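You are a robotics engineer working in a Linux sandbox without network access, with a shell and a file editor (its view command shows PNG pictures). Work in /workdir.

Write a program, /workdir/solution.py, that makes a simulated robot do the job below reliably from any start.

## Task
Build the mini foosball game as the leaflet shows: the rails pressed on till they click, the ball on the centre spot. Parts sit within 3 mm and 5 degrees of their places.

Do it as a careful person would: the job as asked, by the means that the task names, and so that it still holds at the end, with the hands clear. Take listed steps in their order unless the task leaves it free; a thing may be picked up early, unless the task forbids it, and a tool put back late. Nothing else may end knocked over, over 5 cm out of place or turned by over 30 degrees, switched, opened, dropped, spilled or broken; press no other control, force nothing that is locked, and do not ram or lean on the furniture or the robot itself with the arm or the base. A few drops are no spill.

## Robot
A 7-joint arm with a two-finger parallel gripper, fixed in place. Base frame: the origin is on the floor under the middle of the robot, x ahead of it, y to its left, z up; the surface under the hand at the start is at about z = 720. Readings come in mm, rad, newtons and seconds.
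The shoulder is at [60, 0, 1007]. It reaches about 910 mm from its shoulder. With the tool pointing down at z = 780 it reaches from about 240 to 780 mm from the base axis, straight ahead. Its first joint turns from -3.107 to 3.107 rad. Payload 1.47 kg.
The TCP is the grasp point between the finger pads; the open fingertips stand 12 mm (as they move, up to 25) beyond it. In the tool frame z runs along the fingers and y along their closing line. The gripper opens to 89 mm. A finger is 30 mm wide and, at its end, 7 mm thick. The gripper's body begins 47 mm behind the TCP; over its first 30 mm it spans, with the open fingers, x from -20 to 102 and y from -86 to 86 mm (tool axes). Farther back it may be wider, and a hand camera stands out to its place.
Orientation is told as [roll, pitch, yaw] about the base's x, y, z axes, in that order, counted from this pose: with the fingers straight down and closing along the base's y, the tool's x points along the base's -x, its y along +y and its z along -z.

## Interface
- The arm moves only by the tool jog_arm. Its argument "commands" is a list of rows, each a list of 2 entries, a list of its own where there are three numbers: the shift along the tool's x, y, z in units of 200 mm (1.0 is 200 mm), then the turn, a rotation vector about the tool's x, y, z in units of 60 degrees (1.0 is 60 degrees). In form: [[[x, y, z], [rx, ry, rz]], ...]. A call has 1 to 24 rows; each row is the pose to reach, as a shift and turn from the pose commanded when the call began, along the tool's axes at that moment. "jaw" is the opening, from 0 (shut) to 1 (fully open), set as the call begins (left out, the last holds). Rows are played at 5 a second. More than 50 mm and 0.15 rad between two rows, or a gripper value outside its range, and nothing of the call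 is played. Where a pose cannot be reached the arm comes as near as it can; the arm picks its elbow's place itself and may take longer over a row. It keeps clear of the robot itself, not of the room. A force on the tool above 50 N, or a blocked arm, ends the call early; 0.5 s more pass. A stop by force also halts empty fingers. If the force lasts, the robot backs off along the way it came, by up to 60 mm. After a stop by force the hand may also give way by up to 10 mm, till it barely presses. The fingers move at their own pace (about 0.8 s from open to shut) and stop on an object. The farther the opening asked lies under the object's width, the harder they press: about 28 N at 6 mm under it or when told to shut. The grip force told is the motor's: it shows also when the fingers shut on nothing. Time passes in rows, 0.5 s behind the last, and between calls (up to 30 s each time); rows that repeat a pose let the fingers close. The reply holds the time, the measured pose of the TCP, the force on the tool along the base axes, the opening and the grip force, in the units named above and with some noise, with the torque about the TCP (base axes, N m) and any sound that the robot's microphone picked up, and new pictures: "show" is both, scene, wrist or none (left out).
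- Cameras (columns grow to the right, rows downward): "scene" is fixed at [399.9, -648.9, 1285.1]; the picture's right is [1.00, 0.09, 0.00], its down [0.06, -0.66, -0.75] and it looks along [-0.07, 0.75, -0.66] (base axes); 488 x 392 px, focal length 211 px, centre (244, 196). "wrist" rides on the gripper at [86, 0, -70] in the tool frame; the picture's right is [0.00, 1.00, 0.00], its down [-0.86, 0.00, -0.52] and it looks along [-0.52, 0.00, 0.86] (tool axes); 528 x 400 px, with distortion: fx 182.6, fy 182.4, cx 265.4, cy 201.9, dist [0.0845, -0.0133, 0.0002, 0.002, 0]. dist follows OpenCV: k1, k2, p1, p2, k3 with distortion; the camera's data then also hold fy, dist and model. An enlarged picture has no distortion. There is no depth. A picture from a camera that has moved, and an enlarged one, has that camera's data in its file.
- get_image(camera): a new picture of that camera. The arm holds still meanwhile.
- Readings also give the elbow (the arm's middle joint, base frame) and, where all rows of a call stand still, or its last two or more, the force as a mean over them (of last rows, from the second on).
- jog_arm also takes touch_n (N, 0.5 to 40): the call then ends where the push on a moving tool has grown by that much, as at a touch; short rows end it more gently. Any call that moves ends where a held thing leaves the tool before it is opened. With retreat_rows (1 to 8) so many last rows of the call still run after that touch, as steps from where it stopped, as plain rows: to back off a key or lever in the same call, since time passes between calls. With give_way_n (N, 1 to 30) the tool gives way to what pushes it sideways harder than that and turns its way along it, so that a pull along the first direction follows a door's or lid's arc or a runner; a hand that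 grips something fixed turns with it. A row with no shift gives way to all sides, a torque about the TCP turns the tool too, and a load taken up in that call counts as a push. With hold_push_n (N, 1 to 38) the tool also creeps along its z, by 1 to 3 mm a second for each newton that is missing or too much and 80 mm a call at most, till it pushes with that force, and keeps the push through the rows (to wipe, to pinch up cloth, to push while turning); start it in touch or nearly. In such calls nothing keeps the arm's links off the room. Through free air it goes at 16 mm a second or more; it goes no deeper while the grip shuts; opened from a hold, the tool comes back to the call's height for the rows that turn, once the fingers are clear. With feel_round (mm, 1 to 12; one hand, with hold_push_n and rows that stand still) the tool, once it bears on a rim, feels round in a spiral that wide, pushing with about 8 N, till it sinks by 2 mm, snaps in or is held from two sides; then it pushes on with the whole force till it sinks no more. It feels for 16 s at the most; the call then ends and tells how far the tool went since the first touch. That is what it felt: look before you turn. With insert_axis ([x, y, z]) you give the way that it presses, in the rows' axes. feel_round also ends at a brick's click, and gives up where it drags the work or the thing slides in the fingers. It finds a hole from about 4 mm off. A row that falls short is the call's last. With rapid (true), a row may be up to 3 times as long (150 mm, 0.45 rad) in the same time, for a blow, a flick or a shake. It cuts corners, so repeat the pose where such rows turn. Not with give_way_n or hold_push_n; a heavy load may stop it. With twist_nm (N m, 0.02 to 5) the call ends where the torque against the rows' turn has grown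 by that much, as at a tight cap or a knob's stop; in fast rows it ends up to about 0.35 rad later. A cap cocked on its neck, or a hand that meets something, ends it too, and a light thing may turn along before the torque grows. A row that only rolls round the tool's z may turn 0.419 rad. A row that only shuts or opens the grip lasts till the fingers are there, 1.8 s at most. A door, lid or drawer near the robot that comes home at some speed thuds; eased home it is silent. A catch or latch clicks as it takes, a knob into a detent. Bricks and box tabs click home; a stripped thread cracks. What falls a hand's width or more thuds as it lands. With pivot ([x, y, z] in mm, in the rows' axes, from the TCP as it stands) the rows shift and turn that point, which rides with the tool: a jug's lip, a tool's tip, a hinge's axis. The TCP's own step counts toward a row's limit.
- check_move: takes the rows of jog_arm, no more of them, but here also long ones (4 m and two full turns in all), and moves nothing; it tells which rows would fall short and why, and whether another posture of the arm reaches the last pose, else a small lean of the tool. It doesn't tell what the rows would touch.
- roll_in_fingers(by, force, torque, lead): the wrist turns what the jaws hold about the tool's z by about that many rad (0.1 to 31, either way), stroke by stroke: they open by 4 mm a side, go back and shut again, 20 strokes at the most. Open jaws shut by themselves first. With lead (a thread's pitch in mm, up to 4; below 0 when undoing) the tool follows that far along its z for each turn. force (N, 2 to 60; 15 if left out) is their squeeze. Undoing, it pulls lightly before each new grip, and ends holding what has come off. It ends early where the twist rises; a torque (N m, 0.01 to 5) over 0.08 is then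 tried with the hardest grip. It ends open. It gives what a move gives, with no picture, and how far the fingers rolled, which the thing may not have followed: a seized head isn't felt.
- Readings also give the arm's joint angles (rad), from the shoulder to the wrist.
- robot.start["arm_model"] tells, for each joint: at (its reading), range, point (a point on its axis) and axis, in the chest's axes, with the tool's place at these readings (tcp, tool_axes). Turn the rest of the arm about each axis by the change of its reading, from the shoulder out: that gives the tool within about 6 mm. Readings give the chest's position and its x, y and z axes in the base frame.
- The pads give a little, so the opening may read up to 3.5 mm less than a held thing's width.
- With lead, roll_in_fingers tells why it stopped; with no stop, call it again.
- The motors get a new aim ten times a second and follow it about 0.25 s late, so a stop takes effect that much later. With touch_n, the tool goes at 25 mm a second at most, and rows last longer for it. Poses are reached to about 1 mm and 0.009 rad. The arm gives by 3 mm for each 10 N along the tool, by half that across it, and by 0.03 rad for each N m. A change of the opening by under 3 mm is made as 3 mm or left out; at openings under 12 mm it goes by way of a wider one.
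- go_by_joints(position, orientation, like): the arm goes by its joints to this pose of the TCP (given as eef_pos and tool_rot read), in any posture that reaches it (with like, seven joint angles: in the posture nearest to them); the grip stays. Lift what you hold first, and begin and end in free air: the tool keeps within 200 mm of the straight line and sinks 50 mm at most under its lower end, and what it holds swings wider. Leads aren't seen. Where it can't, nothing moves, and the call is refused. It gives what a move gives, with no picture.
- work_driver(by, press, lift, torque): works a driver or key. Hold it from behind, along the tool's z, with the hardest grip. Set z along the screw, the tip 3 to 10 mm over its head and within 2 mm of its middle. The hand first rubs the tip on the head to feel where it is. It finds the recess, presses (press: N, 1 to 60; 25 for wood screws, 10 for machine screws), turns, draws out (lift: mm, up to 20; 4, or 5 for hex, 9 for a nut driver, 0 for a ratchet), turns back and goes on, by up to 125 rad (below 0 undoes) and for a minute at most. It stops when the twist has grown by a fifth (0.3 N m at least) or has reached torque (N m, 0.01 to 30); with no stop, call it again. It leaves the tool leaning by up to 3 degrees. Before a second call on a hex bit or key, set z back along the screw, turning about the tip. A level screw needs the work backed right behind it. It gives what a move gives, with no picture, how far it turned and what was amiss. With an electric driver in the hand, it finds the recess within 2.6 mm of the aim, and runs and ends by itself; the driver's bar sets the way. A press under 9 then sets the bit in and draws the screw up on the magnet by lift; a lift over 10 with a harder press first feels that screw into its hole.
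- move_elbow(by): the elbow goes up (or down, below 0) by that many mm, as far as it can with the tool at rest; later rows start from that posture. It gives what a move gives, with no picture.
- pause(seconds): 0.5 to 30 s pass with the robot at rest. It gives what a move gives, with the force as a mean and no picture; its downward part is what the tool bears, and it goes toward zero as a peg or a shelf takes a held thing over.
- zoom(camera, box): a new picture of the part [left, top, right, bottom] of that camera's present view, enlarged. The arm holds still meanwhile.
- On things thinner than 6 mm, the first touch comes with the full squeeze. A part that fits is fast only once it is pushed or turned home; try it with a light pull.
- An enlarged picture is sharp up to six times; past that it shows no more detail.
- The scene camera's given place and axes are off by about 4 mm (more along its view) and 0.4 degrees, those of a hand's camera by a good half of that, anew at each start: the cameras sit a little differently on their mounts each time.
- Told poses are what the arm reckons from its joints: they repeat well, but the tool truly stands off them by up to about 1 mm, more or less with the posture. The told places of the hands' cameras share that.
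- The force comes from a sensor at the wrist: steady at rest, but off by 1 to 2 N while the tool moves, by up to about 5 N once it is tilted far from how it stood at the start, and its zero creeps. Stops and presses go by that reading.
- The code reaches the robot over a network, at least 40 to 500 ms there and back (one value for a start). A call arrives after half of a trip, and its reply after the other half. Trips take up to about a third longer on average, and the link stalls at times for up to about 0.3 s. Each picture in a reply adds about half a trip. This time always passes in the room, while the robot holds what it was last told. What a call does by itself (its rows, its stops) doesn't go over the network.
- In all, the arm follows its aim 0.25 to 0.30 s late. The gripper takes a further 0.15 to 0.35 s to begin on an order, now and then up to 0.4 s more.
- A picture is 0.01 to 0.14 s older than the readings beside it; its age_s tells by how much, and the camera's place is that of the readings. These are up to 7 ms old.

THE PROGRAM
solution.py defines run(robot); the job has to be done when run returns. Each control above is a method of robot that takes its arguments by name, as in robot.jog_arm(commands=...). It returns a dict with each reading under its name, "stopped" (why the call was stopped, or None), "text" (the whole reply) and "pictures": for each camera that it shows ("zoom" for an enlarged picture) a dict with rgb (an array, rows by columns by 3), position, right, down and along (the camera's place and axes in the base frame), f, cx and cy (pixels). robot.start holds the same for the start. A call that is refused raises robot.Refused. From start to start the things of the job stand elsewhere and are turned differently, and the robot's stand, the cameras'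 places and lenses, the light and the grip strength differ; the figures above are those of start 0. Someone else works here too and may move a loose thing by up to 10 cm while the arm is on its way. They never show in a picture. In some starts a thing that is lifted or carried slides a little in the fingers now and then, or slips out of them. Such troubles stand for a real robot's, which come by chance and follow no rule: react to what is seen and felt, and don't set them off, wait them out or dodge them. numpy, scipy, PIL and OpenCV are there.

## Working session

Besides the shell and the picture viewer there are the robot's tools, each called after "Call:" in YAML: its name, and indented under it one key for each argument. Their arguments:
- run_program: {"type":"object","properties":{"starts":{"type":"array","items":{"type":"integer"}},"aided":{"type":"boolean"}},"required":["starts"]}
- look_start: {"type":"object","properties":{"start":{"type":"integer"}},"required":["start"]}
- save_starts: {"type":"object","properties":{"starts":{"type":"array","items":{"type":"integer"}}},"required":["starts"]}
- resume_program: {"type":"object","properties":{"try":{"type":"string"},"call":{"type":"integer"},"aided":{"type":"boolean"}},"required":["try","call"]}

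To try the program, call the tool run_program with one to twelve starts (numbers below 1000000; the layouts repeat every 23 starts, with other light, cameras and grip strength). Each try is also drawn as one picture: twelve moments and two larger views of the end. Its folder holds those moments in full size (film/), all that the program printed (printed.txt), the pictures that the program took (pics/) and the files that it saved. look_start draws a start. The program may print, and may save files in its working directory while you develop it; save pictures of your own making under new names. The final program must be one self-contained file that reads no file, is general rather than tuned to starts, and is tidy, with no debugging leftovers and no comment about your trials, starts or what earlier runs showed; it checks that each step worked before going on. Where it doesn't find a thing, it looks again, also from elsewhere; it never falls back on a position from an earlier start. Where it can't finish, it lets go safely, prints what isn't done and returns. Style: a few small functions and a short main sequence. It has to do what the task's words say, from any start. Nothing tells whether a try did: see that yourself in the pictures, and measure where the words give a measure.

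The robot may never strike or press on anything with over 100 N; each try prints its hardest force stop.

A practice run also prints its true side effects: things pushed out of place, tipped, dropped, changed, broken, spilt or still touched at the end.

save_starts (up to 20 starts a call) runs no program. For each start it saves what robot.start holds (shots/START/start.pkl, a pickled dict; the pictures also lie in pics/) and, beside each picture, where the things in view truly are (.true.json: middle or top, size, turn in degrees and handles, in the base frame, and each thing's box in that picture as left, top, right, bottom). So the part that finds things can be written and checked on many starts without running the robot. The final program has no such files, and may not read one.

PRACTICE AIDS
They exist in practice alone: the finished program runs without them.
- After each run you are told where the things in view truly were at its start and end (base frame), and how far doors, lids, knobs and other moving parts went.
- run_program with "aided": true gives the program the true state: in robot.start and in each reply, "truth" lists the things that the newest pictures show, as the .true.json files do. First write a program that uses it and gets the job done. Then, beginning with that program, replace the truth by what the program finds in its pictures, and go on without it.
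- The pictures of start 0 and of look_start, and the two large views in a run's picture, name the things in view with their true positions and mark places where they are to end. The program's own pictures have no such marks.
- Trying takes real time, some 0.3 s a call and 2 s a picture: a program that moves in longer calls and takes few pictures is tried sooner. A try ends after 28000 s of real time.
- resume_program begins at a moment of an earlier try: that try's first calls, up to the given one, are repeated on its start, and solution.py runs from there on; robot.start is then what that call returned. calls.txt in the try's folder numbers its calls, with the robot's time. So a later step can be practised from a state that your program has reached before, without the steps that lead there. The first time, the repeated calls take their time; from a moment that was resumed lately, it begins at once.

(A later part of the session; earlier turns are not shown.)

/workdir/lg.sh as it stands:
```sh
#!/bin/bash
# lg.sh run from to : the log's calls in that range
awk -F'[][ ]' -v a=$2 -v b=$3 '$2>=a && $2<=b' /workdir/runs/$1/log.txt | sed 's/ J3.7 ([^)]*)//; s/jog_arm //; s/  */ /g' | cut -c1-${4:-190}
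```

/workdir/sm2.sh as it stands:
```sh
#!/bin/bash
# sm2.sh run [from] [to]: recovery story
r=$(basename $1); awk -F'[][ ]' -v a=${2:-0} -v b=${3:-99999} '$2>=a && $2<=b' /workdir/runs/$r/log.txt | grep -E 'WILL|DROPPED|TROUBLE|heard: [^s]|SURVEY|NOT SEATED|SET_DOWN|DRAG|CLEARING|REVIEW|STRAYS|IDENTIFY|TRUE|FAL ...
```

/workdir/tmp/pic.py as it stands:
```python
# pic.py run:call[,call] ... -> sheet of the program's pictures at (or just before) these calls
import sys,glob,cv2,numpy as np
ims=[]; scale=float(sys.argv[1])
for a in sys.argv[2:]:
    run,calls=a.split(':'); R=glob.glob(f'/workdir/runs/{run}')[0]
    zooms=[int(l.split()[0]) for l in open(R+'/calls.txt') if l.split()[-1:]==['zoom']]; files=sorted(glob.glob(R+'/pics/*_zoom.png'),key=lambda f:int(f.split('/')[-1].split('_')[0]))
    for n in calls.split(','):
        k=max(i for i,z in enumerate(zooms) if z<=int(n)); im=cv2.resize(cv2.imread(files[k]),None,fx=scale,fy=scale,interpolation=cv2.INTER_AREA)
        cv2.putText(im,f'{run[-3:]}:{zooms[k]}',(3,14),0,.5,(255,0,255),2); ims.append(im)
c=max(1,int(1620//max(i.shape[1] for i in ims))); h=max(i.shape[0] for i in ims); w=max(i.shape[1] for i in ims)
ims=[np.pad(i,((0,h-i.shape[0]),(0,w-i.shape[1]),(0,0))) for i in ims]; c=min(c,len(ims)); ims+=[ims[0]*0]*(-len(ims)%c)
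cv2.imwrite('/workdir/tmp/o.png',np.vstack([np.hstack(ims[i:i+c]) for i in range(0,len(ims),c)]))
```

Call:
run_program:
  starts: [160,161,163,165,166,168,174,176,179]
  aided: true

```text
start 160: the program ran to its end; ended at 3314 s after 1034 calls; force stops 0; side effects: none; picture: runs/033_start160/film.png
truly, at the start (base frame, mm): game board middle [356.0, 434.0, 732.0], turned -48.0 degrees; corner post middle [122.0, 501.0, 762.0], turned -38.0 degrees; corner post middle [170.0, 330.0, 762.0], turned 5.0 degrees; corner post middle [364.0, 92.0, 762.0], turned -126.0 degrees; corner post middle [58.0, 516.0, 762.0], turned -25.0 degrees; side wall middle [507.0, 256.0, 754.0], turned 40.0 degrees; red goal wall middle [299.0, 253.0, 750.0], turned -51.0 degrees; side wall middle [536.0, 223.0, 754.0], turned 40.0 degrees; blue goal wall middle [183.0, 402.0, 750.0], turned -45.0 degrees; red two-player rod middle [175.0, 688.0, 758.0], turned -39.0 degrees; blue three-player rod middle [160.0, 755.0, 758.0], turned 141.0 degrees; red three-player rod middle [91.0, 755.0, 758.0], turned -39.0 degrees; blue two-player rod middle [244.0, 687.0, 758.0], turned 141.0 degrees; small ball middle [-90.0, 611.0, 734.0], turned -68.0 degrees; long rail middle [522.0, 136.0, 728.0], turned 46.0 degrees; short rail middle [549.0, 38.0, 728.0], turned 47.0 degrees
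truly, at the end (base frame, mm): game board middle [356.0, 434.0, 732.0], turned -48.0 degrees; corner post middle [193.0, 485.0, 770.0], turned -48.0 degrees; corner post middle [390.0, 267.0, 770.0], turned -48.0 degrees; corner post middle [513.0, 315.0, 732.0], turned 32.0 degrees; corner post middle [322.0, 602.0, 770.0], turned -48.0 degrees; side wall middle [507.0, 256.0, 754.0], turned 40.0 degrees; red goal wall middle [299.0, 253.0, 750.0], turned -51.0 degrees; side wall middle [536.0, 223.0, 754.0], turned 40.0 degrees; blue goal wall middle [183.0, 402.0, 750.0], turned -45.0 degrees; red two-player rod middle [175.0, 688.0, 758.0], turned -39.0 degrees; blue three-player rod middle [160.0, 755.0, 758.0], turned 141.0 degrees; red three-player rod middle [91.0, 755.0, 758.0], turned -39.0 degrees; blue two-player rod middle [244.0, 687.0, 758.0], turned 141.0 degrees; small ball middle [-90.0, 611.0, 734.0], turned -68.0 degrees; long rail middle [522.0, 136.0, 728.0], turned 46.0 degrees; short rail middle [549.0, 38.0, 728.0], turned 47.0 degrees
Stopped: the hand cannot get at it. Not done: corner post, side wall, side wall, red goal wall, blue goal wall, red 2-player rod, red 3-player rod, blue 3-player rod, blue 2-player rod, long rail, long rail, short rail, short rail, ball.

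start 161: the program ran to its end; ended at 2600 s after 859 calls; force stops 0; side effects: none; picture: runs/033_start161/film.png
truly, at the start (base frame, mm): game board middle [551.0, 156.0, 732.0], turned -83.0 degrees; corner post middle [366.0, 381.0, 762.0], turned -63.0 degrees; corner post middle [300.0, 31.0, 762.0], turned -37.0 degrees; corner post middle [394.0, 175.0, 762.0], turned 71.0 degrees; corner post middle [300.0, -44.0, 762.0], turned -98.0 degrees; side wall middle [485.0, -69.0, 754.0], turned 1.0 degrees; red goal wall middle [370.0, 50.0, 750.0], turned -90.0 degrees; side wall middle [485.0, -113.0, 754.0], turned 1.0 degrees; blue goal wall middle [323.0, 257.0, 750.0], turned -86.0 degrees; red two-player rod middle [522.0, 452.0, 758.0], turned -86.0 degrees; blue three-player rod middle [561.0, 509.0, 758.0], turned 94.0 degrees; red three-player rod middle [514.0, 560.0, 758.0], turned -86.0 degrees; blue two-player rod middle [568.0, 401.0, 758.0], turned 94.0 degrees; small ball middle [318.0, 573.0, 734.0], turned -109.0 degrees; long rail middle [426.0, -172.0, 728.0], turned 4.0 degrees; short rail middle [400.0, -250.0, 728.0], turned 3.0 degrees
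truly, at the end (base frame, mm): game board middle [551.0, 156.0, 732.0], turned -83.0 degrees; corner post middle [446.0, 291.0, 770.0], turned -82.0 degrees; corner post middle [340.0, -25.0, 741.0], turned 33.0 degrees; corner post middle [483.0, -1.0, 770.0], turned 7.0 degrees; corner post middle [618.0, 313.0, 770.0], turned -83.0 degrees; side wall middle [485.0, -72.0, 754.0], turned 1.0 degrees; red goal wall middle [374.0, 50.0, 750.0], turned -85.0 degrees; side wall middle [485.0, -113.0, 754.0], turned 1.0 degrees; blue goal wall middle [323.0, 257.0, 750.0], turned -86.0 degrees; red two-player rod middle [522.0, 452.0, 758.0], turned -86.0 degrees; blue three-player rod middle [561.0, 509.0, 758.0], turned 94.0 degrees; red three-player rod middle [514.0, 560.0, 758.0], turned -86.0 degrees; blue two-player rod middle [568.0, 401.0, 758.0], turned 94.0 degrees; long rail middle [426.0, -172.0, 728.0], turned 4.0 degrees; short rail middle [400.0, -250.0, 728.0], turned 3.0 degrees; long rail middle [430.0, -211.0, 728.0], turned 0.0 degrees
Stopped: the hand cannot get at it. Not done: corner post, side wall, side wall, red goal wall, blue goal wall, red 2-player rod, red 3-player rod, blue 3-player rod, blue 2-player rod, long rail, long rail, short rail, short rail, ball.

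start 163: the program ran to its end; ended at 2016 s after 925 calls; force stops 0; side effects: none; picture: runs/033_start163/film.png
truly, at the start (base frame, mm): game board middle [513.0, 160.0, 732.0], turned -92.0 degrees; corner post middle [316.0, 331.0, 762.0], turned -13.0 degrees; corner post middle [298.0, 383.0, 762.0], turned 1.0 degrees; corner post middle [333.0, -115.0, 762.0], turned -129.0 degrees; corner post middle [296.0, -44.0, 762.0], turned 119.0 degrees; side wall middle [534.0, -59.0, 754.0], turned -2.0 degrees; red goal wall middle [347.0, 47.0, 750.0], turned 86.0 degrees; side wall middle [533.0, -103.0, 754.0], turned -2.0 degrees; blue goal wall middle [364.0, 255.0, 750.0], turned -90.0 degrees; red two-player rod middle [479.0, 478.0, 758.0], turned -100.0 degrees; blue three-player rod middle [531.0, 523.0, 758.0], turned 80.0 degrees; red three-player rod middle [498.0, 584.0, 758.0], turned -100.0 degrees; blue two-player rod middle [511.0, 417.0, 758.0], turned 80.0 degrees; small ball middle [303.0, 593.0, 734.0], turned -102.0 degrees; long rail middle [441.0, -175.0, 728.0], turned -3.0 degrees; short rail middle [375.0, -257.0, 728.0], turned 0.0 degrees
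truly, at the end (base frame, mm): game board middle [513.0, 160.0, 732.0], turned -92.0 degrees; corner post middle [596.0, 10.0, 770.0], turned 179.0 degrees; corner post middle [422.0, 16.0, 770.0], turned -92.0 degrees; corner post middle [605.0, 305.0, 770.0], turned -92.0 degrees; corner post middle [430.0, 310.0, 770.0], turned 178.0 degrees; side wall middle [600.0, 157.0, 774.0], turned 88.0 degrees; red goal wall middle [517.0, 318.0, 774.0], turned -2.0 degrees; side wall middle [426.0, 163.0, 774.0], turned 88.0 degrees; blue goal wall middle [508.0, 2.0, 774.0], turned 178.0 degrees; red two-player rod middle [495.0, 265.0, 776.0], turned -92.0 degrees; blue three-player rod middle [536.0, 194.0, 776.0], turned 88.0 degrees; red three-player rod middle [489.0, 125.0, 776.0], turned -92.0 degrees; blue two-player rod middle [532.0, 54.0, 776.0], turned 88.0 degrees; small ball middle [513.0, 160.0, 753.0], turned -164.0 degrees; long rail middle [600.0, 157.0, 804.0], turned 88.0 degrees; short rail middle [508.0, 13.0, 804.0], turned -2.0 degrees

start 165: the program ran to its end; ended at 3317 s after 1291 calls; force stops 0; side effects: none; picture: runs/033_start165/film.png
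truly, at the start (base frame, mm): game board middle [636.0, 109.0, 732.0], turned -90.0 degrees; corner post middle [471.0, 315.0, 762.0], turned -119.0 degrees; corner post middle [389.0, 280.0, 762.0], turned -101.0 degrees; corner post middle [438.0, 9.0, 762.0], turned 73.0 degrees; corner post middle [442.0, -78.0, 762.0], turned -3.0 degrees; side wall middle [631.0, -111.0, 754.0], turned 0.0 degrees; red goal wall middle [488.0, 2.0, 750.0], turned -93.0 degrees; side wall middle [631.0, -155.0, 754.0], turned 0.0 degrees; blue goal wall middle [438.0, 159.0, 750.0], turned -89.0 degrees; red two-player rod middle [634.0, 402.0, 758.0], turned -72.0 degrees; blue three-player rod middle [658.0, 466.0, 758.0], turned 108.0 degrees; red three-player rod middle [600.0, 504.0, 758.0], turned -72.0 degrees; blue two-player rod middle [755.0, 385.0, 758.0], turned 103.0 degrees; small ball middle [410.0, 494.0, 734.0], turned -90.0 degrees; long rail middle [552.0, -212.0, 728.0], turned 5.0 degrees; short rail middle [511.0, -297.0, 728.0], turned 1.0 degrees
truly, at the end (base frame, mm): game board middle [636.0, 109.0, 732.0], turned -90.0 degrees; corner post middle [724.0, -37.0, 770.0], turned -180.0 degrees; corner post middle [723.0, 257.0, 770.0], turned -90.0 degrees; corner post middle [548.0, 256.0, 770.0], turned 90.0 degrees; corner post middle [550.0, -38.0, 770.0], turned 0.0 degrees; side wall middle [723.0, 110.0, 774.0], turned 90.0 degrees; red goal wall middle [635.0, 267.0, 774.0], turned 1.0 degrees; side wall middle [549.0, 108.0, 774.0], turned 90.0 degrees; blue goal wall middle [637.0, -48.0, 774.0], turned -179.0 degrees; red two-player rod middle [613.0, 213.0, 776.0], turned -90.0 degrees; blue three-player rod middle [656.0, 144.0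, 776.0], turned 90.0 degrees; red three-player rod middle [615.0, 74.0, 776.0], turned -90.0 degrees; blue two-player rod middle [659.0, 4.0, 776.0], turned 90.0 degrees; small ball middle [636.0, 109.0, 753.0], turned -120.0 degrees; long rail middle [723.0, 110.0, 804.0], turned 90.0 degrees; short rail middle [635.0, 256.0, 804.0], turned 1.0 degrees

start 166: the program ran to its end; ended at 1601 s after 726 calls; force stops 0; side effects: none; picture: runs/033_start166/film.png
truly, at the start (base frame, mm): game board middle [367.0, 496.0, 732.0], turned -44.0 degrees; corner post middle [121.0, 371.0, 762.0], turned 117.0 degrees; corner post middle [226.0, 272.0, 762.0], turned 112.0 degrees; corner post middle [142.0, 326.0, 762.0], turned 168.0 degrees; corner post middle [320.0, 182.0, 762.0], turned 77.0 degrees; side wall middle [470.0, 298.0, 754.0], turned 42.0 degrees; red goal wall middle [295.0, 314.0, 750.0], turned -62.0 degrees; side wall middle [500.0, 266.0, 754.0], turned 42.0 degrees; blue goal wall middle [141.0, 447.0, 750.0], turned -56.0 degrees; red two-player rod middle [115.0, 692.0, 758.0], turned -44.0 degrees; blue three-player rod middle [105.0, 761.0, 758.0], turned 136.0 degrees; red three-player rod middle [37.0, 767.0, 758.0], turned -44.0 degrees; blue two-player rod middle [183.0, 686.0, 758.0], turned 136.0 degrees; small ball middle [-47.0, 560.0, 734.0], turned -64.0 degrees; long rail middle [543.0, 227.0, 728.0], turned 45.0 degrees; short rail middle [521.0, 81.0, 728.0], turned 43.0 degrees
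truly, at the end (base frame, mm): game board middle [367.0, 496.0, 732.0], turned -44.0 degrees; corner post middle [411.0, 331.0, 770.0], turned 46.0 degrees; corner post middle [201.0, 537.0, 770.0], turned 136.0 degrees; corner post middle [323.0, 662.0, 770.0], turned 46.0 degrees; corner post middle [533.0, 455.0, 770.0], turned 46.0 degrees; side wall middle [428.0, 558.0, 774.0], turned 136.0 degrees; red goal wall middle [254.0, 606.0, 774.0], turned 46.0 degrees; side wall middle [306.0, 434.0, 774.0], turned 135.0 degrees; blue goal wall middle [479.0, 385.0, 774.0], turned -135.0 degrees; red two-player rod middle [276.0, 554.0, 776.0], turned -44.0 degrees; blue three-player rod middle [358.0, 536.0, 776.0], turned 136.0 degrees; red three-player rod middle [377.0, 457.0, 776.0], turned -44.0 degrees; blue two-player rod middle [458.0, 439.0, 776.0], turned 136.0 degrees; small ball middle [367.0, 496.0, 753.0], turned -109.0 degrees; long rail middle [428.0, 558.0, 804.0], turned 136.0 degrees; short rail middle [261.0, 599.0, 804.0], turned 46.0 degrees

start 168: the program ran to its end; ended at 1719 s after 728 calls; force stops 0; side effects: none; picture: runs/033_start168/film.png
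truly, at the start (base frame, mm): game board middle [399.0, 399.0, 732.0], turned -41.0 degrees; corner post middle [150.0, 347.0, 762.0], turned -31.0 degrees; corner post middle [108.0, 381.0, 762.0], turned -24.0 degrees; corner post middle [267.0, 226.0, 762.0], turned -32.0 degrees; corner post middle [398.0, 68.0, 762.0], turned 111.0 degrees; side wall middle [522.0, 212.0, 754.0], turned 44.0 degrees; red goal wall middle [351.0, 228.0, 750.0], turned -47.0 degrees; side wall middle [552.0, 180.0, 754.0], turned 44.0 degrees; blue goal wall middle [205.0, 359.0, 750.0], turned -44.0 degrees; red two-player rod middle [142.0, 535.0, 758.0], turned -45.0 degrees; blue three-player rod middle [134.0, 604.0, 758.0], turned 135.0 degrees; red three-player rod middle [65.0, 611.0, 758.0], turned -45.0 degrees; blue two-player rod middle [210.0, 527.0, 758.0], turned 135.0 degrees; small ball middle [-24.0, 629.0, 734.0], turned -72.0 degrees; long rail middle [578.0, 122.0, 728.0], turned 45.0 degrees; short rail middle [596.0, -18.0, 728.0], turned 57.0 degrees
truly, at the end (base frame, mm): game board middle [399.0, 399.0, 732.0], turned -41.0 degrees; corner post middle [567.0, 369.0, 770.0], turned -131.0 degrees; corner post middle [231.0, 430.0, 770.0], turned -41.0 degrees; corner post middle [453.0, 237.0, 770.0], turned -41.0 degrees; corner post middle [345.0, 562.0, 770.0], turned 139.0 degrees; side wall middle [457.0, 465.0, 774.0], turned 139.0 degrees; red goal wall middle [280.0, 502.0, 774.0], turned 49.0 degrees; side wall middle [342.0, 334.0, 774.0], turned 139.0 degrees; blue goal wall middle [517.0, 296.0, 774.0], turned -131.0 degrees; red two-player rod middle [306.0, 452.0, 776.0], turned -41.0 degrees; blue three-player rod middle [388.0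, 439.0, 776.0], turned 139.0 degrees; red three-player rod middle [412.0, 361.0, 776.0], turned -41.0 degrees; blue two-player rod middle [493.0, 347.0, 776.0], turned 139.0 degrees; small ball middle [399.0, 399.0, 753.0], turned -114.0 degrees; long rail middle [342.0, 334.0, 804.0], turned 139.0 degrees; short rail middle [509.0, 303.0, 804.0], turned 49.0 degrees

start 174: the program ran to its end; ended at 1959 s after 890 calls; force stops 0; side effects: none; picture: runs/033_start174/film.png
truly, at the start (base frame, mm): game board middle [407.0, 473.0, 732.0], turned -45.0 degrees; corner post middle [122.0, 402.0, 762.0], turned -15.0 degrees; corner post middle [335.0, 222.0, 762.0], turned -17.0 degrees; corner post middle [288.0, 245.0, 762.0], turned 42.0 degrees; corner post middle [408.0, 131.0, 762.0], turned -29.0 degrees; side wall middle [525.0, 288.0, 754.0], turned 45.0 degrees; red goal wall middle [372.0, 300.0, 750.0], turned -35.0 degrees; side wall middle [556.0, 257.0, 754.0], turned 45.0 degrees; blue goal wall middle [208.0, 416.0, 750.0], turned -41.0 degrees; red two-player rod middle [186.0, 644.0, 758.0], turned -43.0 degrees; blue three-player rod middle [175.0, 712.0, 758.0], turned 137.0 degrees; red three-player rod middle [106.0, 718.0, 758.0], turned -43.0 degrees; blue two-player rod middle [254.0, 639.0, 758.0], turned 137.0 degrees; small ball middle [-56.0, 642.0, 734.0], turned -43.0 degrees; long rail middle [589.0, 204.0, 728.0], turned 41.0 degrees; short rail middle [588.0, 84.0, 728.0], turned 45.0 degrees
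truly, at the end (base frame, mm): game board middle [407.0, 473.0, 732.0], turned -45.0 degrees; corner post middle [242.0, 515.0, 770.0], turned -45.0 degrees; corner post middle [365.0, 639.0, 770.0], turned 45.0 degrees; corner post middle [450.0, 307.0, 770.0], turned 45.0 degrees; corner post middle [573.0, 431.0, 770.0], turned -45.0 degrees; side wall middle [469.0, 535.0, 774.0], turned 135.0 degrees; red goal wall middle [295.0, 584.0, 774.0], turned 45.0 degrees; side wall middle [346.0, 411.0, 774.0], turned 135.0 degrees; blue goal wall middle [519.0, 362.0, 774.0], turned -135.0 degrees; red two-player rod middle [318.0, 532.0, 776.0], turned -45.0 degrees; blue three-player rod middle [398.0, 513.0, 776.0], turned 135.0 degrees; red three-player rod middle [417.0, 433.0, 776.0], turned -45.0 degrees; blue two-player rod middle [498.0, 414.0, 776.0], turned 135.0 degrees; small ball middle [407.0, 473.0, 753.0], turned -87.0 degrees; long rail middle [469.0, 535.0, 804.0], turned 135.0 degrees; short rail middle [512.0, 369.0, 804.0], turned 46.0 degrees

start 176: the program ran to its end; ended at 1800 s after 831 calls; force stops 0; side effects: none; picture: runs/033_start176/film.png
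truly, at the start (base frame, mm): game board middle [316.0, 536.0, 732.0], turned -48.0 degrees; corner post middle [-88.0, 573.0, 762.0], turned -128.0 degrees; corner post middle [170.0, 337.0, 762.0], turned 47.0 degrees; corner post middle [8.0, 530.0, 762.0], turned -62.0 degrees; corner post middle [318.0, 174.0, 762.0], turned -57.0 degrees; side wall middle [439.0, 339.0, 754.0], turned 42.0 degrees; red goal wall middle [268.0, 350.0, 750.0], turned -54.0 degrees; side wall middle [469.0, 306.0, 754.0], turned 42.0 degrees; blue goal wall middle [135.0, 476.0, 750.0], turned -36.0 degrees; red two-player rod middle [72.0, 671.0, 758.0], turned -45.0 degrees; blue three-player rod middle [65.0, 740.0, 758.0], turned 135.0 degrees; red three-player rod middle [-4.0, 748.0, 758.0], turned -45.0 degrees; blue two-player rod middle [141.0, 663.0, 758.0], turned 135.0 degrees; small ball middle [-123.0, 735.0, 734.0], turned -60.0 degrees; long rail middle [488.0, 246.0, 728.0], turned 43.0 degrees; short rail middle [544.0, 124.0, 728.0], turned 60.0 degrees
truly, at the end (base frame, mm): game board middle [316.0, 536.0, 732.0], turned -48.0 degrees; corner post middle [281.0, 704.0, 770.0], turned -137.0 degrees; corner post middle [152.0, 587.0, 770.0], turned 42.0 degrees; corner post middle [479.0, 486.0, 770.0], turned -138.0 degrees; corner post middle [350.0, 369.0, 770.0], turned -48.0 degrees; side wall middle [380.0, 595.0, 774.0], turned 132.0 degrees; red goal wall middle [209.0, 652.0, 774.0], turned 42.0 degrees; side wall middle [251.0, 478.0, 774.0], turned 132.0 degrees; blue goal wall middle [421.0, 419.0, 774.0], turned -138.0 degrees; red two-player rod middle [228.0, 600.0, 776.0], turned -48.0 degrees; blue three-player rod middle [308.0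, 577.0, 776.0], turned 132.0 degrees; red three-player rod middle [322.0, 496.0, 776.0], turned -48.0 degrees; blue two-player rod middle [403.0, 474.0, 776.0], turned 132.0 degrees; small ball middle [316.0, 536.0, 753.0], turned -49.0 degrees; long rail middle [380.0, 595.0, 804.0], turned -48.0 degrees; short rail middle [217.0, 645.0, 804.0], turned 42.0 degrees

start 179: the program ran to its end; ended at 4645 s after 1781 calls; force stops 0; side effects: none; picture: runs/033_start179/film.png
truly, at the start (base frame, mm): game board middle [512.0, 4.0, 732.0], turned -87.0 degrees; corner post middle [306.0, 177.0, 762.0], turned 77.0 degrees; corner post middle [300.0, -244.0, 762.0], turned -82.0 degrees; corner post middle [292.0, -165.0, 762.0], turned -158.0 degrees; corner post middle [330.0, 257.0, 762.0], turned -171.0 degrees; side wall middle [484.0, -228.0, 754.0], turned -1.0 degrees; red goal wall middle [352.0, -88.0, 750.0], turned -85.0 degrees; side wall middle [484.0, -272.0, 754.0], turned -1.0 degrees; blue goal wall middle [361.0, 117.0, 750.0], turned -91.0 degrees; red two-player rod middle [490.0, 326.0, 758.0], turned -94.0 degrees; blue three-player rod middle [537.0, 377.0, 758.0], turned 86.0 degrees; red three-player rod middle [498.0, 434.0, 758.0], turned -94.0 degrees; blue two-player rod middle [529.0, 269.0, 758.0], turned 86.0 degrees; long rail middle [472.0, -321.0, 728.0], turned -1.0 degrees; short rail middle [409.0, -434.0, 728.0], turned 176.0 degrees; long rail middle [459.0, -380.0, 728.0], turned 0.0 degrees
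truly, at the end (base frame, mm): game board middle [512.0, 4.0, 732.0], turned -87.0 degrees; corner post middle [432.0, -147.0, 770.0], turned -87.0 degrees; corner post middle [606.0, -139.0, 770.0], turned -87.0 degrees; corner post middle [419.0, 147.0, 770.0], turned -88.0 degrees; corner post middle [593.0, 155.0, 770.0], turned -178.0 degrees; side wall middle [599.0, 7.0, 774.0], turned 93.0 degrees; red goal wall middle [505.0, 162.0, 774.0], turned 3.0 degrees; blue goal wall middle [519.0, -154.0, 774.0], turned -177.0 degrees; red two-player rod middle [485.0, 107.0, 776.0], turned -88.0 degrees; blue three-player rod middle [532.0, 39.0, 776.0], turned 92.0 degrees; red three-player rod middle [490.0, -32.0, 776.0], turned -88.0 degrees; blue two-player rod middle [546.0, -101.0, 776.0], turned 93.0 degrees; small ball middle [453.0, -75.0, 754.0], turned -151.0 degrees; long rail middle [599.0, 7.0, 804.0], turned 93.0 degrees; short rail middle [505.0, 151.0, 804.0], turned -178.0 degrees; long rail middle [425.0, -1.0, 804.0], turned 93.0 degrees
Stopped: the hand met something. Not done: ball.
```

```bash
cd /workdir; for s in 160 161; do echo "== $s"; W=150 ./sm2.sh 033_start$s | grep -v 'STRAYS \[\]' | grep -v FALLEN | head -70; done
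```

```text
== 160
[47 94] SURVEY missing []
[54 140] WILL DROP [3, 10, 12]
[135 280] (518.7 384.4 919.1) heard: thud
[135 280] DROPPED
[160 355] IDENTIFY corner post 3 (504.9 293.6 732.2)(1.00 0 0)
[160 355] TRUE (193 485 770)y-48t0 (390 267 770)y-48t0 (470 271 732)y32t90 (322 602 770)y-48t0
[160 355] CLEARING corner post (-4 -25 0)
[168 391] DRAG corner post done
[177 416] IDENTIFY corner post 1 (484.2 280.5 732.3)(1.00 0 0.01)
[177 416] TRUE (193 485 770)y-48t0 (390 267 770)y-48t0 (449 257 732)y32t90 (322 602 770)y-48t0
[177 416] CLEARING corner post (0 85 0)
[185 452] DRAG corner post done
[194 476] IDENTIFY corner post 1 (547.8 337.9 732.9)(1.00 0.02 0)
[194 476] TRUE (193 485 770)y-48t0 (390 267 770)y-48t0 (513 315 732)y32t90 (322 602 770)y-48t0
[194 476] CLEARING corner post (0 0 0)
[239 636] IDENTIFY corner post 3 (560.8 336.6 732.1)(0 1.00 0)
[239 636] TRUE (193 485 770)y-48t0 (390 267 770)y-48t0 (513 315 732)y32t90 (322 602 770)y-48t0
[239 636] CLEARING corner post (0 0 0)
[287 802] IDENTIFY corner post 3
[287 802] TRUE (193 485 770)y-48t0 (390 267 770)y-48t0 (513 315 732)y32t90 (322 602 770)y-48t0
[307 864] IDENTIFY corner post 2
[307 864] TRUE (193 485 770)y-48t0 (390 267 770)y-48t0 (513 315 732)y32t90 (322 602 770)y-48t0
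[337 921] SURVEY missing ['corner post']
[346 976] IDENTIFY corner post 3 (547.8 337.9 732.2)(1.00 0.01 0)
[346 976] TRUE (193 485 770)y-48t0 (390 267 770)y-48t0 (513 315 732)y32t90 (322 602 770)y-48t0
[346 976] CLEARING corner post (0 0 0)
[391 1135] IDENTIFY corner post 3 (553.8 321.4 736.3)(0.88 -0.47 0)
[391 1135] TRUE (193 485 770)y-48t0 (390 267 770)y-48t0 (513 315 732)y32t90 (322 602 770)y-48t0
[391 1135] CLEARING corner post (0 0 0)
[437 1298] IDENTIFY corner post 3
[437 1298] TRUE (193 485 770)y-48t0 (390 267 770)y-48t0 (513 315 732)y32t90 (322 602 770)y-48t0
[446 1327] IDENTIFY corner post 2 (547.6 338.2 732.7)(1.00 0.03 0.01)
[446 1327] TRUE (193 485 770)y-48t0 (390 267 770)y-48t0 (513 315 732)y32t90 (322 602 770)y-48t0
[446 1327] CLEARING corner post (0 0 0)
[492 1490] IDENTIFY corner post 3
[492 1490] TRUE (193 485 770)y-48t0 (390 267 770)y-48t0 (513 315 732)y32t90 (322 602 770)y-48t0
[511 1548] IDENTIFY corner post 2
[511 1548] TRUE (193 485 770)y-48t0 (390 267 770)y-48t0 (513 315 732)y32t90 (322 602 770)y-48t0
[547 1612] SURVEY missing []
[558 1675] IDENTIFY corner post 1 (547.7 337.9 732.2)(1.00 0.02 0)
[558 1675] TRUE (193 485 770)y-48t0 (390 267 770)y-48t0 (513 315 732)y32t90 (322 602 770)y-48t0
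[558 1675] CLEARING corner post (0 0 0)
[603 1836] IDENTIFY corner post 3
[603 1836] TRUE (193 485 770)y-48t0 (390 267 770)y-48t0 (513 315 732)y32t90 (322 602 770)y-48t0
[613 1866] IDENTIFY corner post 1 (548.2 338.2 733.3)(1.00 0 0)
[613 1866] TRUE (193 485 770)y-48t0 (390 267 770)y-48t0 (513 315 732)y32t90 (322 602 770)y-48t0
[613 1866] CLEARING corner post (0 0 0)
[658 2027] IDENTIFY corner post 3 (552.5 330.0 732.5)(1.00 0.02 0)
[658 2027] TRUE (193 485 770)y-48t0 (390 267 770)y-48t0 (513 315 732)y32t90 (322 602 770)y-48t0
[658 2027] CLEARING corner post (0 0 0)
[703 2190] IDENTIFY corner post 3
[703 2190] TRUE (193 485 770)y-48t0 (390 267 770)y-48t0 (513 315 732)y32t90 (322 602 770)y-48t0
[722 2249] IDENTIFY corner post 2 (547.6 338.0 732.4)(1.00 0.02 0)
[722 2249] TRUE (193 485 770)y-48t0 (390 267 770)y-48t0 (513 315 732)y32t90 (322 602 770)y-48t0
[722 2249] CLEARING corner post (0 0 0)
[768 2412] IDENTIFY corner post 3
[768 2412] TRUE (193 485 770)y-48t0 (390 267 770)y-48t0 (513 315 732)y32t90 (322 602 770)y-48t0
[787 2471] IDENTIFY corner post 2 (488.2 275.0 732.1)(1.00 0 0.01)
[787 2471] TRUE (193 485 770)y-48t0 (390 267 770)y-48t0 (513 315 732)y32t90 (322 602 770)y-48t0
[787 2471] CLEARING corner post (0 0 0)
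[803 2512] REVIEW corner post (548 338 732) (541 345 727) (0.8 0.6 0.2)
[833 2634] IDENTIFY corner post 3
[833 2634] TRUE (193 485 770)y-48t0 (390 267 770)y-48t0 (513 315 732)y32t90 (322 602 770)y-48t0
[852 2693] IDENTIFY corner post 2 (547.9 337.8 732.2)(1.00 -0.01 0)
[852 2693] TRUE (193 485 770)y-48t0 (390 267 770)y-48t0 (513 315 732)y32t90 (322 602 770)y-48t0
[852 2693] CLEARING corner post (0 0 0)
[868 2734] REVIEW corner post (548 338 732) (539 346 723) (0.8 0.6 0.2)
[898 2857] IDENTIFY corner post 3
[898 2857] TRUE (193 485 770)y-48t0 (390 267 770)y-48t0 (513 315 732)y32t90 (322 602 770)y-48t0
[917 2915] IDENTIFY corner post 2 (553.6 330.6 734.4)(1.00 0 -0.03)
== 161
[52 104] SURVEY missing []
[60 158] WILL DROP [1, 5, 12, 16]
[86 216] (314.3 37.3 918.3) heard: thud
[86 216] DROPPED
[105 254] REVIEW side wall (485 -70 724) (485 -76 724) (0 0 1.0)
[105 254] REVIEW red goal wall (359 49 720) (363 49 720) (0 0 1.0)
[115 304] IDENTIFY corner post 3 (315.8 8.5 733.1)(0.97 0.13 0.19)
[115 304] TRUE (446 291 770)y-82t0 (340 -25 741)y33t79 (394 175 762)y71t0 (300 -44 762)y-98t0
[177 424] IDENTIFY corner post 1 (315.9 8.4 733.1)(0.97 0.13 0.19)
[177 424] TRUE (446 291 770)y-82t0 (340 -25 741)y33t79 (483 -1 770)y7t0 (618 313 770)y-83t0
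[177 424] CLEARING corner post (0 0 0)
[217 552] IDENTIFY corner post 2
[217 552] TRUE (446 291 770)y-82t0 (340 -25 741)y33t79 (483 -1 770)y7t0 (618 313 770)y-83t0
[229 586] IDENTIFY corner post 1 (316.0 8.8 733.3)(0.97 0.13 0.19)
[229 586] TRUE (446 291 770)y-82t0 (340 -25 741)y33t79 (483 -1 770)y7t0 (618 313 770)y-83t0
[229 586] CLEARING corner post (0 0 0)
[257 678] IDENTIFY corner post 1
[257 678] TRUE (446 291 770)y-82t0 (340 -25 741)y33t79 (483 -1 770)y7t0 (618 313 770)y-83t0
[267 710] IDENTIFY corner post 1 (315.9 8.6 733.1)(0.97 0.13 0.19)
[267 710] TRUE (446 291 770)y-82t0 (340 -25 741)y33t79 (483 -1 770)y7t0 (618 313 770)y-83t0
[267 710] CLEARING corner post (0 0 0)
[317 869] IDENTIFY corner post 3
[317 869] TRUE (446 291 770)y-82t0 (340 -25 741)y33t79 (483 -1 770)y7t0 (618 313 770)y-83t0
[323 886] short
[330 902] IDENTIFY corner post 1 (315.9 8.5 733.2)(0.97 0.13 0.19)
[330 902] TRUE (446 291 770)y-82t0 (340 -25 741)y33t79 (483 -1 770)y7t0 (618 313 770)y-83t0
[330 902] CLEARING corner post (0 0 0)
[368 1030] IDENTIFY corner post 2
[368 1030] TRUE (446 291 770)y-82t0 (340 -25 741)y33t79 (483 -1 770)y7t0 (618 313 770)y-83t0
[377 1058] IDENTIFY corner post 1 (316.0 8.8 733.1)(0.97 0.13 0.19)
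[377 1058] TRUE (446 291 770)y-82t0 (340 -25 741)y33t79 (483 -1 770)y7t0 (618 313 770)y-83t0
[377 1058] CLEARING corner post (0 0 0)
[405 1152] IDENTIFY corner post 1
[405 1152] TRUE (446 291 770)y-82t0 (340 -25 741)y33t79 (483 -1 770)y7t0 (618 313 770)y-83t0
[409 1167] short
[415 1182] IDENTIFY corner post 1 (316.1 8.6 733.1)(0.97 0.12 0.19)
[415 1182] TRUE (446 291 770)y-82t0 (340 -25 741)y33t79 (483 -1 770)y7t0 (618 313 770)y-83t0
[415 1182] CLEARING corner post (0 0 0)
[441 1271] IDENTIFY corner post 1
[441 1271] TRUE (446 291 770)y-82t0 (340 -25 741)y33t79 (483 -1 770)y7t0 (618 313 770)y-83t0
[451 1302] IDENTIFY corner post 1 (315.9 8.6 733.1)(0.97 0.13 0.19)
[451 1302] TRUE (446 291 770)y-82t0 (340 -25 741)y33t79 (483 -1 770)y7t0 (618 313 770)y-83t0
[451 1302] CLEARING corner post (0 0 0)
[469 1348] IDENTIFY corner post 0
[469 1348] TRUE (446 291 770)y-82t0 (340 -25 741)y33t79 (483 -1 770)y7t0 (618 313 770)y-83t0
[479 1394] IDENTIFY corner post 1 (316.0 8.6 733.1)(0.97 0.13 0.19)
[479 1394] TRUE (446 291 770)y-82t0 (340 -25 741)y33t79 (483 -1 770)y7t0 (618 313 770)y-83t0
[479 1394] CLEARING corner post (0 0 0)
[519 1523] IDENTIFY corner post 2
[519 1523] TRUE (446 291 770)y-82t0 (340 -25 741)y33t79 (483 -1 770)y7t0 (618 313 770)y-83t0
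[531 1557] IDENTIFY corner post 1 (315.9 8.6 733.3)(0.97 0.13 0.19)
[531 1557] TRUE (446 291 770)y-82t0 (340 -25 741)y33t79 (483 -1 770)y7t0 (618 313 770)y-83t0
[531 1557] CLEARING corner post (0 0 0)
[569 1685] IDENTIFY corner post 2
[569 1685] TRUE (446 291 770)y-82t0 (340 -25 741)y33t79 (483 -1 770)y7t0 (618 313 770)y-83t0
[581 1719] IDENTIFY corner post 1 (316.0 8.6 733.1)(0.97 0.13 0.19)
[581 1719] TRUE (446 291 770)y-82t0 (340 -25 741)y33t79 (483 -1 770)y7t0 (618 313 770)y-83t0
[581 1719] CLEARING corner post (0 0 0)
[621 1851] IDENTIFY corner post 2
[621 1851] TRUE (446 291 770)y-82t0 (340 -25 741)y33t79 (483 -1 770)y7t0 (618 313 770)y-83t0
[633 1885] IDENTIFY corner post 1 (316.0 8.5 733.1)(0.97 0.13 0.19)
[633 1885] TRUE (446 291 770)y-82t0 (340 -25 741)y33t79 (483 -1 770)y7t0 (618 313 770)y-83t0
[633 1885] CLEARING corner post (0 0 0)
[671 2008] IDENTIFY corner post 2
[671 2008] TRUE (446 291 770)y-82t0 (340 -25 741)y33t79 (483 -1 770)y7t0 (618 313 770)y-83t0
[680 2037] IDENTIFY corner post 1 (315.9 8.6 733.1)(0.97 0.13 0.19)
[680 2037] TRUE (446 291 770)y-82t0 (340 -25 741)y33t79 (483 -1 770)y7t0 (618 313 770)y-83t0
[680 2037] CLEARING corner post (0 0 0)
[698 2083] IDENTIFY corner post 0
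[698 2083] TRUE (446 291 770)y-82t0 (340 -25 741)y33t79 (483 -1 770)y7t0 (618 313 770)y-83t0
```

```bash
cd /workdir && ./lg.sh 033_start160 160 196 230 | grep -v ' fit \| measure ' | head -60; ./lg.sh 033_start161 115 118 230 | grep -v ' fit \| measure '; ./lg.sh 033_start161 177 179 230 | grep -v ' fit \| measure '; cat tmp/t40.py; ls runs/033_start160/near* runs/033_start161/near* | head -8
```

```text
[160 355] IDENTIFY corner post 3 (504.9 293.6 732.2)(1.00 -0.00 0.00)
[160 355] TRUE (193 485 770)y-48t0 (390 267 770)y-48t0 (470 271 732)y32t90 (322 602 770)y-48t0
[160 355] PLAN corner post none
[160 355] PLAN corner post 0 (355.6 434.5 743.9) up (0.00 0.00 1.00) grip (0.0 0.0 76.9) 36 lean 0 0 spin 1.33 1.61 to (147 87 8) (0 0 1)
[160 355] PLAN corner post 0 (355.6 434.5 743.9) up (0.00 0.00 1.00) grip (0.0 0.0 76.9) 36 lean 0 0 spin -1.02 -1.53 to (147 87 8) (0 0 1)
[160 355] PLAN corner post 547 (383.8 403.4 755.9) up (-1.00 -0.00 0.00) grip (-9.8 0.0 81.0) 36 lean 49 41 spin -1.88 1.59 to (147 87 8) (0 0 1)
[160 355] PLAN corner post 546 (327.3 465.6 755.9) up (-1.00 -0.00 0.00) grip (-9.8 0.0 81.0) 36 lean 49 41 spin 1.41 1.59 to (147 87 8) (0 0 1)
[160 355] PLAN corner post none
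[160 355] PLAN corner post none
[160 355] PLAN corner post 0 (355.6 434.5 743.9) up (0.00 0.00 1.00) grip (0.0 0.0 76.9) 36 lean 0 0 spin 1.33 1.61 to (147 87 8) (0 0 1)
[160 355] PLAN corner post 0 (355.6 434.5 743.9) up (0.00 0.00 1.00) grip (0.0 0.0 76.9) 36 lean 0 0 spin -1.02 -1.53 to (147 87 8) (0 0 1)
[160 355] PLAN corner post 547 (383.8 403.4 755.9) up (-1.00 -0.00 0.00) grip (-9.8 0.0 81.0) 36 lean 49 41 spin -1.88 1.59 to (147 87 8) (0 0 1)
[160 355] PLAN corner post 546 (327.3 465.6 755.9) up (-1.00 -0.00 0.00) grip (-9.8 0.0 81.0) 36 lean 49 41 spin 1.41 1.59 to (147 87 8) (0 0 1)
[160 355] PLAN corner post none
[160 355] CLEARING corner post (-4 -25 0)
[161 374] . 6 {'jaw': 0} (465.1 259.5 882.2) (0.2 0.1 -28.0) F (-0.1 0.0 0.3) T (-0.01 0.00 0.00) w 0.0 
[162 378] . 4 {'touch_n': 5} (465.2 258.7 792.5) (-0.4 -0.4 -28.0) F (0.0 0.1 0.5) T (-0.02 0.00 0.00) w 0.0 
[163 381] . 11 {'touch_n': 4} (465.9 258.9 768.1) (0.1 0.1 -28.6) F (0.2 0.0 0.6) T (0.00 0.04 0.00) w 0.0 stopped in row 11: TOUCH
[164 383] . 7 {'hold_push_n': 5} (446.6 247.1 768.1) (0.4 0.0 -28.5) F (1.3 0.8 4.5) T (0.01 0.03 0.00) w 0.0 
[165 384] . 4 (443.9 245.3 795.7) (0.1 0.1 -28.6) F (0.1 0.1 0.1) T (-0.01 0.01 0.00) w 0.0 
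[166 390] . 24 (355.1 400.3 901.1) (0.2 -0.1 -114.9) F (0.2 0.0 0.1) T (-0.01 0.03 0.00) w 0.0 
[167 391] . 4 (346.8 421.3 902.2) (-0.2 -0.1 -124.3) F (0.2 0.1 0.0) T (-0.01 0.03 -0.01) w 0.0 
[168 391] DRAG corner post done
[169 398] . 24 {'jaw': 1} (424.3 260.3 886.6) (0.0 -0.2 126.2) F (0.2 0.1 0.3) T (-0.01 0.02 0.00) w 88.4 
[170 401] . 10 {'jaw': 1} (450.5 222.4 882.4) (-0.1 -0.3 93.0) F (0.0 0.2 0.1) T (-0.04 0.00 0.00) w 88.4 
[172 407] . 24 {'jaw': 1} (470.5 267.9 881.9) (0.2 0.0 -159.2) F (0.4 0.2 0.4) T (-0.03 0.03 0.01) w 88.4 
[173 408] . 5 {'jaw': 1} (477.9 277.1 881.5) (0.2 -0.1 -146.4) F (0.0 -0.1 0.2) T (0.01 0.00 -0.01) w 88.4 
[175 414] . 24 {'jaw': 1} (417.9 270.2 881.9) (0.1 0.0 -38.7) F (0.1 0.0 0.1) T (-0.01 0.01 -0.01) w 88.4 
[176 416] . 5 {'jaw': 1} (415.7 273.9 882.0) (0.1 0.0 -26.5) F (0.1 0.0 0.1) T (0.00 0.01 0.00) w 88.4 
[177 416] IDENTIFY corner post 1 (484.2 280.5 732.3)(1.00 -0.00 0.01)
[177 416] TRUE (193 485 770)y-48t0 (390 267 770)y-48t0 (449 257 732)y32t90 (322 602 770)y-48t0
[177 416] PLAN corner post none
[177 416] PLAN corner post 0 (355.4 434.3 743.9) up (0.00 0.00 1.00) grip (0.0 0.0 76.9) 36 lean 0 0 spin 1.33 1.61 to (147 87 8) (0 0 1)
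[177 416] PLAN corner post 0 (355.4 434.3 743.9) up (0.00 0.00 1.00) grip (0.0 0.0 76.9) 36 lean 0 0 spin 2.12 1.61 to (147 87 8) (0 0 1)
[177 416] PLAN corner post 547 (383.6 403.1 755.9) up (-1.00 -0.00 0.00) grip (-9.8 0.0 81.0) 36 lean 49 41 spin -1.88 1.59 to (147 87 8) (0 0 1)
[177 416] PLAN corner post 546 (327.2 465.4 755.9) up (-1.00 -0.00 0.00) grip (-9.8 0.0 81.0) 36 lean 49 41 spin 1.41 1.59 to (147 87 8) (0 0 1)
[177 416] PLAN corner post none
[177 416] PLAN corner post none
[177 416] PLAN corner post 0 (355.4 434.3 743.9) up (0.00 0.00 1.00) grip (0.0 0.0 76.9) 36 lean 0 0 spin 1.33 1.61 to (147 87 8) (0 0 1)
[177 416] PLAN corner post 0 (355.4 434.3 743.9) up (0.00 0.00 1.00) grip (0.0 0.0 76.9) 36 lean 0 0 spin 2.12 1.61 to (147 87 8) (0 0 1)
[177 416] PLAN corner post 547 (383.6 403.1 755.9) up (-1.00 -0.00 0.00) grip (-9.8 0.0 81.0) 36 lean 49 41 spin -1.88 1.59 to (147 87 8) (0 0 1)
[177 416] PLAN corner post 546 (327.2 465.4 755.9) up (-1.00 -0.00 0.00) grip (-9.8 0.0 81.0) 36 lean 49 41 spin 1.41 1.59 to (147 87 8) (0 0 1)
[177 416] PLAN corner post none
[177 416] CLEARING corner post (0 85 0)
[178 432] . 6 {'jaw': 0} (452.0 250.3 882.2) (0.0 0.1 -27.7) F (0.0 0.1 0.2) T (-0.01 0.01 0.00) w 0.0 
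[179 436] . 4 {'touch_n': 5} (450.9 250.1 792.3) (0.0 0.1 -28.2) F (0.1 0.0 0.1) T (-0.02 0.01 0.01) w 0.0 
[180 439] . 10 {'touch_n': 4} (451.7 250.7 768.1) (0.0 0.1 -28.2) F (0.0 0.2 0.7) T (-0.02 0.00 0.01) w 0.0 stopped in row 10: TOUCH
[181 443] . 19 {'hold_push_n': 5} (514.5 307.8 768.0) (0.1 0.1 -28.2) F (-1.1 -1.1 5.4) T (-0.03 0.06 0.01) w 0.0 
[182 445] . 3 (513.3 307.6 795.7) (0.1 0.1 -28.2) F (0.2 0.3 -0.1) T (-0.04 0.03 0.01) w 0.0 
[183 450] . 24 (352.2 397.5 900.1) (0.1 -0.2 -115.1) F (0.1 0.2 0.1) T (-0.02 0.00 0.00) w 0.0 
[184 452] . 4 (346.7 421.8 902.6) (0.1 -0.3 -124.0) F (0.1 0.0 0.2) T (0.01 0.02 0.00) w 0.0 
[185 452] DRAG corner post done
[186 458] . 24 {'jaw': 1} (446.3 291.4 886.9) (-0.1 0.0 126.8) F (0.1 0.1 0.0) T (-0.01 0.01 0.00) w 88.4 
[187 461] . 10 {'jaw': 1} (514.2 279.6 881.4) (0.1 -0.2 94.5) F (0.3 0.1 0.0) T (-0.01 0.04 0.00) w 88.4 
[189 467] . 24 {'jaw': 1} (510.8 310.6 881.8) (0.1 -0.3 -157.7) F (0.3 0.0 0.1) T (0.01 0.03 0.01) w 88.4 
[190 468] . 5 {'jaw': 1} (540.2 335.3 882.6) (0.1 0.4 -145.2) F (0.2 -0.1 0.0) T (0.04 0.03 0.00) w 88.4 
[192 474] . 24 {'jaw': 1} (459.6 310.3 881.9) (-0.1 0.0 -37.4) F (0.1 0.0 -0.2) T (-0.01 0.01 -0.01) w 88.4 
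[193 476] . 5 {'jaw': 1} (478.8 329.9 882.6) (-0.1 0.0 -24.7) F (0.2 0.1 0.1) T (0.00 0.03 0.00) w 88.4 
[194 476] IDENTIFY corner post 1 (547.8 337.9 732.9)(1.00 0.02 0.00)
[194 476] TRUE (193 485 770)y-48t0 (390 267 770)y-48t0 (513 315 732)y32t90 (322 602 770)y-48t0
[115 304] IDENTIFY corner post 3 (315.8 8.5 733.1)(0.97 0.13 0.19)
[115 304] TRUE (446 291 770)y-82t0 (340 -25 741)y33t79 (394 175 762)y71t0 (300 -44 762)y-98t0
[115 304] PLAN corner post none
[115 304] PLAN corner post 0 (550.1 155.1 743.8) up (0.00 0.00 1.00) grip (0.0 0.0 76.9) 36 lean 0 0 spin 1.39 1.19 to (-147 87 8) (0 0 1)
[115 304] PLAN corner post 0 (550.1 155.1 743.8) up (0.00 0.00 1.00) grip (0.0 0.0 76.9) 36 lean 0 0 spin 0.61 1.19 to (-147 87 8) (0 0 1)
[115 304] PLAN corner post 546 (555.4 113.4 755.8) up (-1.00 -0.00 0.00) grip (-9.8 0.0 81.0) 36 lean 49 41 spin -1.82 -1.94 to (-147 87 8) (0 0 1)
[115 304] PLAN corner post 547 (544.7 196.7 755.8) up (-1.00 -0.00 0.00) grip (-9.8 0.0 81.0) 36 lean 49 41 spin 1.47 -1.94 to (-147 87 8) (0 0 1)
[115 304] PLAN corner post none
[115 304] PLAN corner post 0 (299.7 -44.4 720.0) up (0.00 0.00 1.00) grip (0.0 0.0 76.9) 36 lean 0 0 spin 1.61 1.19 to (-147 87 8) (0 0 1)
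[116 315] . 11 {'jaw': 0.4} (299.4 -44.9 882.1) (0.1 -0.3 -98.4) F (0.0 0.3 0.3) T (-0.04 0.00 0.00) w 36.0 
[118 317] . 2 {'touch_n': 5} (300.2 -44.2 849.1) (-0.2 0.2 -97.8) F (-0.2 0.1 0.3) T (-0.01 -0.04 0.00) w 36.0 
[177 424] IDENTIFY corner post 1 (315.9 8.4 733.1)(0.97 0.13 0.19)
[177 424] TRUE (446 291 770)y-82t0 (340 -25 741)y33t79 (483 -1 770)y7t0 (618 313 770)y-83t0
[177 424] PLAN corner post none
[177 424] PLAN corner post 0 (549.5 155.9 743.1) up (0.00 0.00 1.00) grip (0.0 0.0 76.9) 36 lean 0 0 spin 1.39 1.66 to (147 87 8) (0 0 1)
[177 424] PLAN corner post 0 (549.5 155.9 743.1) up (0.00 0.00 1.00) grip (0.0 0.0 76.9) 36 lean 0 0 spin 2.18 1.66 to (147 87 8) (0 0 1)
[177 424] PLAN corner post 546 (554.9 114.3 755.1) up (-1.00 -0.00 0.00) grip (-9.8 0.0 81.0) 36 lean 49 41 spin -1.82 -1.46 to (147 87 8) (0 0 1)
[177 424] PLAN corner post 546 (544.1 197.6 755.1) up (-1.00 -0.00 0.00) grip (-9.8 0.0 81.0) 36 lean 49 41 spin 1.47 1.65 to (147 87 8) (0 0 1)
[177 424] PLAN corner post none
[177 424] PLAN corner post none
[177 424] PLAN corner post 0 (549.5 155.9 743.1) up (0.00 0.00 1.00) grip (0.0 0.0 76.9) 36 lean 0 0 spin 1.39 1.66 to (147 87 8) (0 0 1)
[177 424] PLAN corner post 0 (549.5 155.9 743.1) up (0.00 0.00 1.00) grip (0.0 0.0 76.9) 36 lean 0 0 spin 2.18 1.66 to (147 87 8) (0 0 1)
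[177 424] PLAN corner post 546 (554.9 114.3 755.1) up (-1.00 -0.00 0.00) grip (-9.8 0.0 81.0) 36 lean 49 41 spin -1.82 -1.46 to (147 87 8) (0 0 1)
[177 424] PLAN corner post 546 (544.1 197.6 755.1) up (-1.00 -0.00 0.00) grip (-9.8 0.0 81.0) 36 lean 49 41 spin 1.47 1.65 to (147 87 8) (0 0 1)
[177 424] PLAN corner post none
[177 424] CLEARING corner post (0 0 0)
[178 437] . 3 {'jaw': 1.0} (324.5 6.2 882.4) (0.1 0.0 -65.0) F (0.0 -0.2 0.2) T (0.03 -0.01 0.01) w 88.7 
[179 439] . 6 (324.7 5.8 917.2) (0.1 -0.1 -65.0) F (0.2 -0.1 0.1) T (0.02 0.04 0.00) w 88.7 
# what the planner would do with the parts found in near files
from near import *
def lean(p): return round(float(np.degrees(np.arccos(np.clip(-p[2,2],-1,1)))))
start=load(7)[0]['start']
def state(f):
    d,sh,vs,oth=loadnear(f); w=World(Fake(start)); w.board=oth[0][1]; st=w.steps(); k=0
    while k<len(st) and k+1<len(oth) and oth[k+1][0] is st[k][0] and apart(st[k][0],oth[k+1][1],w.board@st[k][1])<1: k+=1
    w.built=st[:k]; w.loose=oth[k+1:]+[(sh,p) for p in d['found']]
    return d,sh,vs,w,st[k][1]
def ptxt(w,m):
    if m.pose is None: return 'none'
    return f"{m.cost:.0f} eff {m.effort:.0f} L{lean(m.pose@m.grip.tool)},{lean(m.goal@m.grip.tool)} g{m.grip.tool[:3,3].round().astype(int)} o{m.grip.opening:.0f} to {(inv(w.bench())@m.goal)[:2,3].round().astype(int)}"
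if __name__=='__main__':
  for f in sys.argv[1:]:
    d,sh,vs,w,spot=state(f); h=Hand(w)
    if not d['found']: print(f[-22:],'none'); continue
    p=d['found'][0]; t0=time.time(); B=inv(w.bench()); goal=w.board@spot
    m=next_move(h,sh,[p],goal)
    s=f"{f[-24:-4]} {sh.name} at {(B@p@sh.middle)[:3,3].round().astype(int)} y{np.degrees(heading((B@p)[:3,0])):.0f} up {p[2,:3].round(1)} "+ptxt(w,m)
    if m.effort>CRAMPED/2 and (not upright(p) or sh in RAILS):
        o=next_move(h,sh,[q for q in w.known(sh) if upright(q) and q is not p and clearance(sh,p,sh,q)<25],goal)
        if o.cost<AWKWARD: s+=' OTHER '+ptxt(w,o)
        elif m.effort>CRAMPED:
            c=clearing(h,sh,p); q=frame(c)@p; w.loose[-1]=(sh,q)
            s+=f" DRAG {(B[:3,:3]@c).round().astype(int)[:2]} -> "+ptxt(w,next_move(h,sh,[q],goal))
    print(s,'t',round(time.time()-t0),flush=True)
runs/033_start160/near0160.pkl
runs/033_start160/near0239.pkl
runs/033_start160/near0287.pkl
runs/033_start160/near0391.pkl
runs/033_start160/near0437.pkl
runs/033_start160/near0492.pkl
runs/033_start160/near0603.pkl
runs/033_start160/near0658.pkl
```

```bash
cd /workdir && python3 tmp/pic.py 1 033_start160:147,152,160,171,177,194 033_start161:99,104,108,112,115,177
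```

```text
(no output)
```

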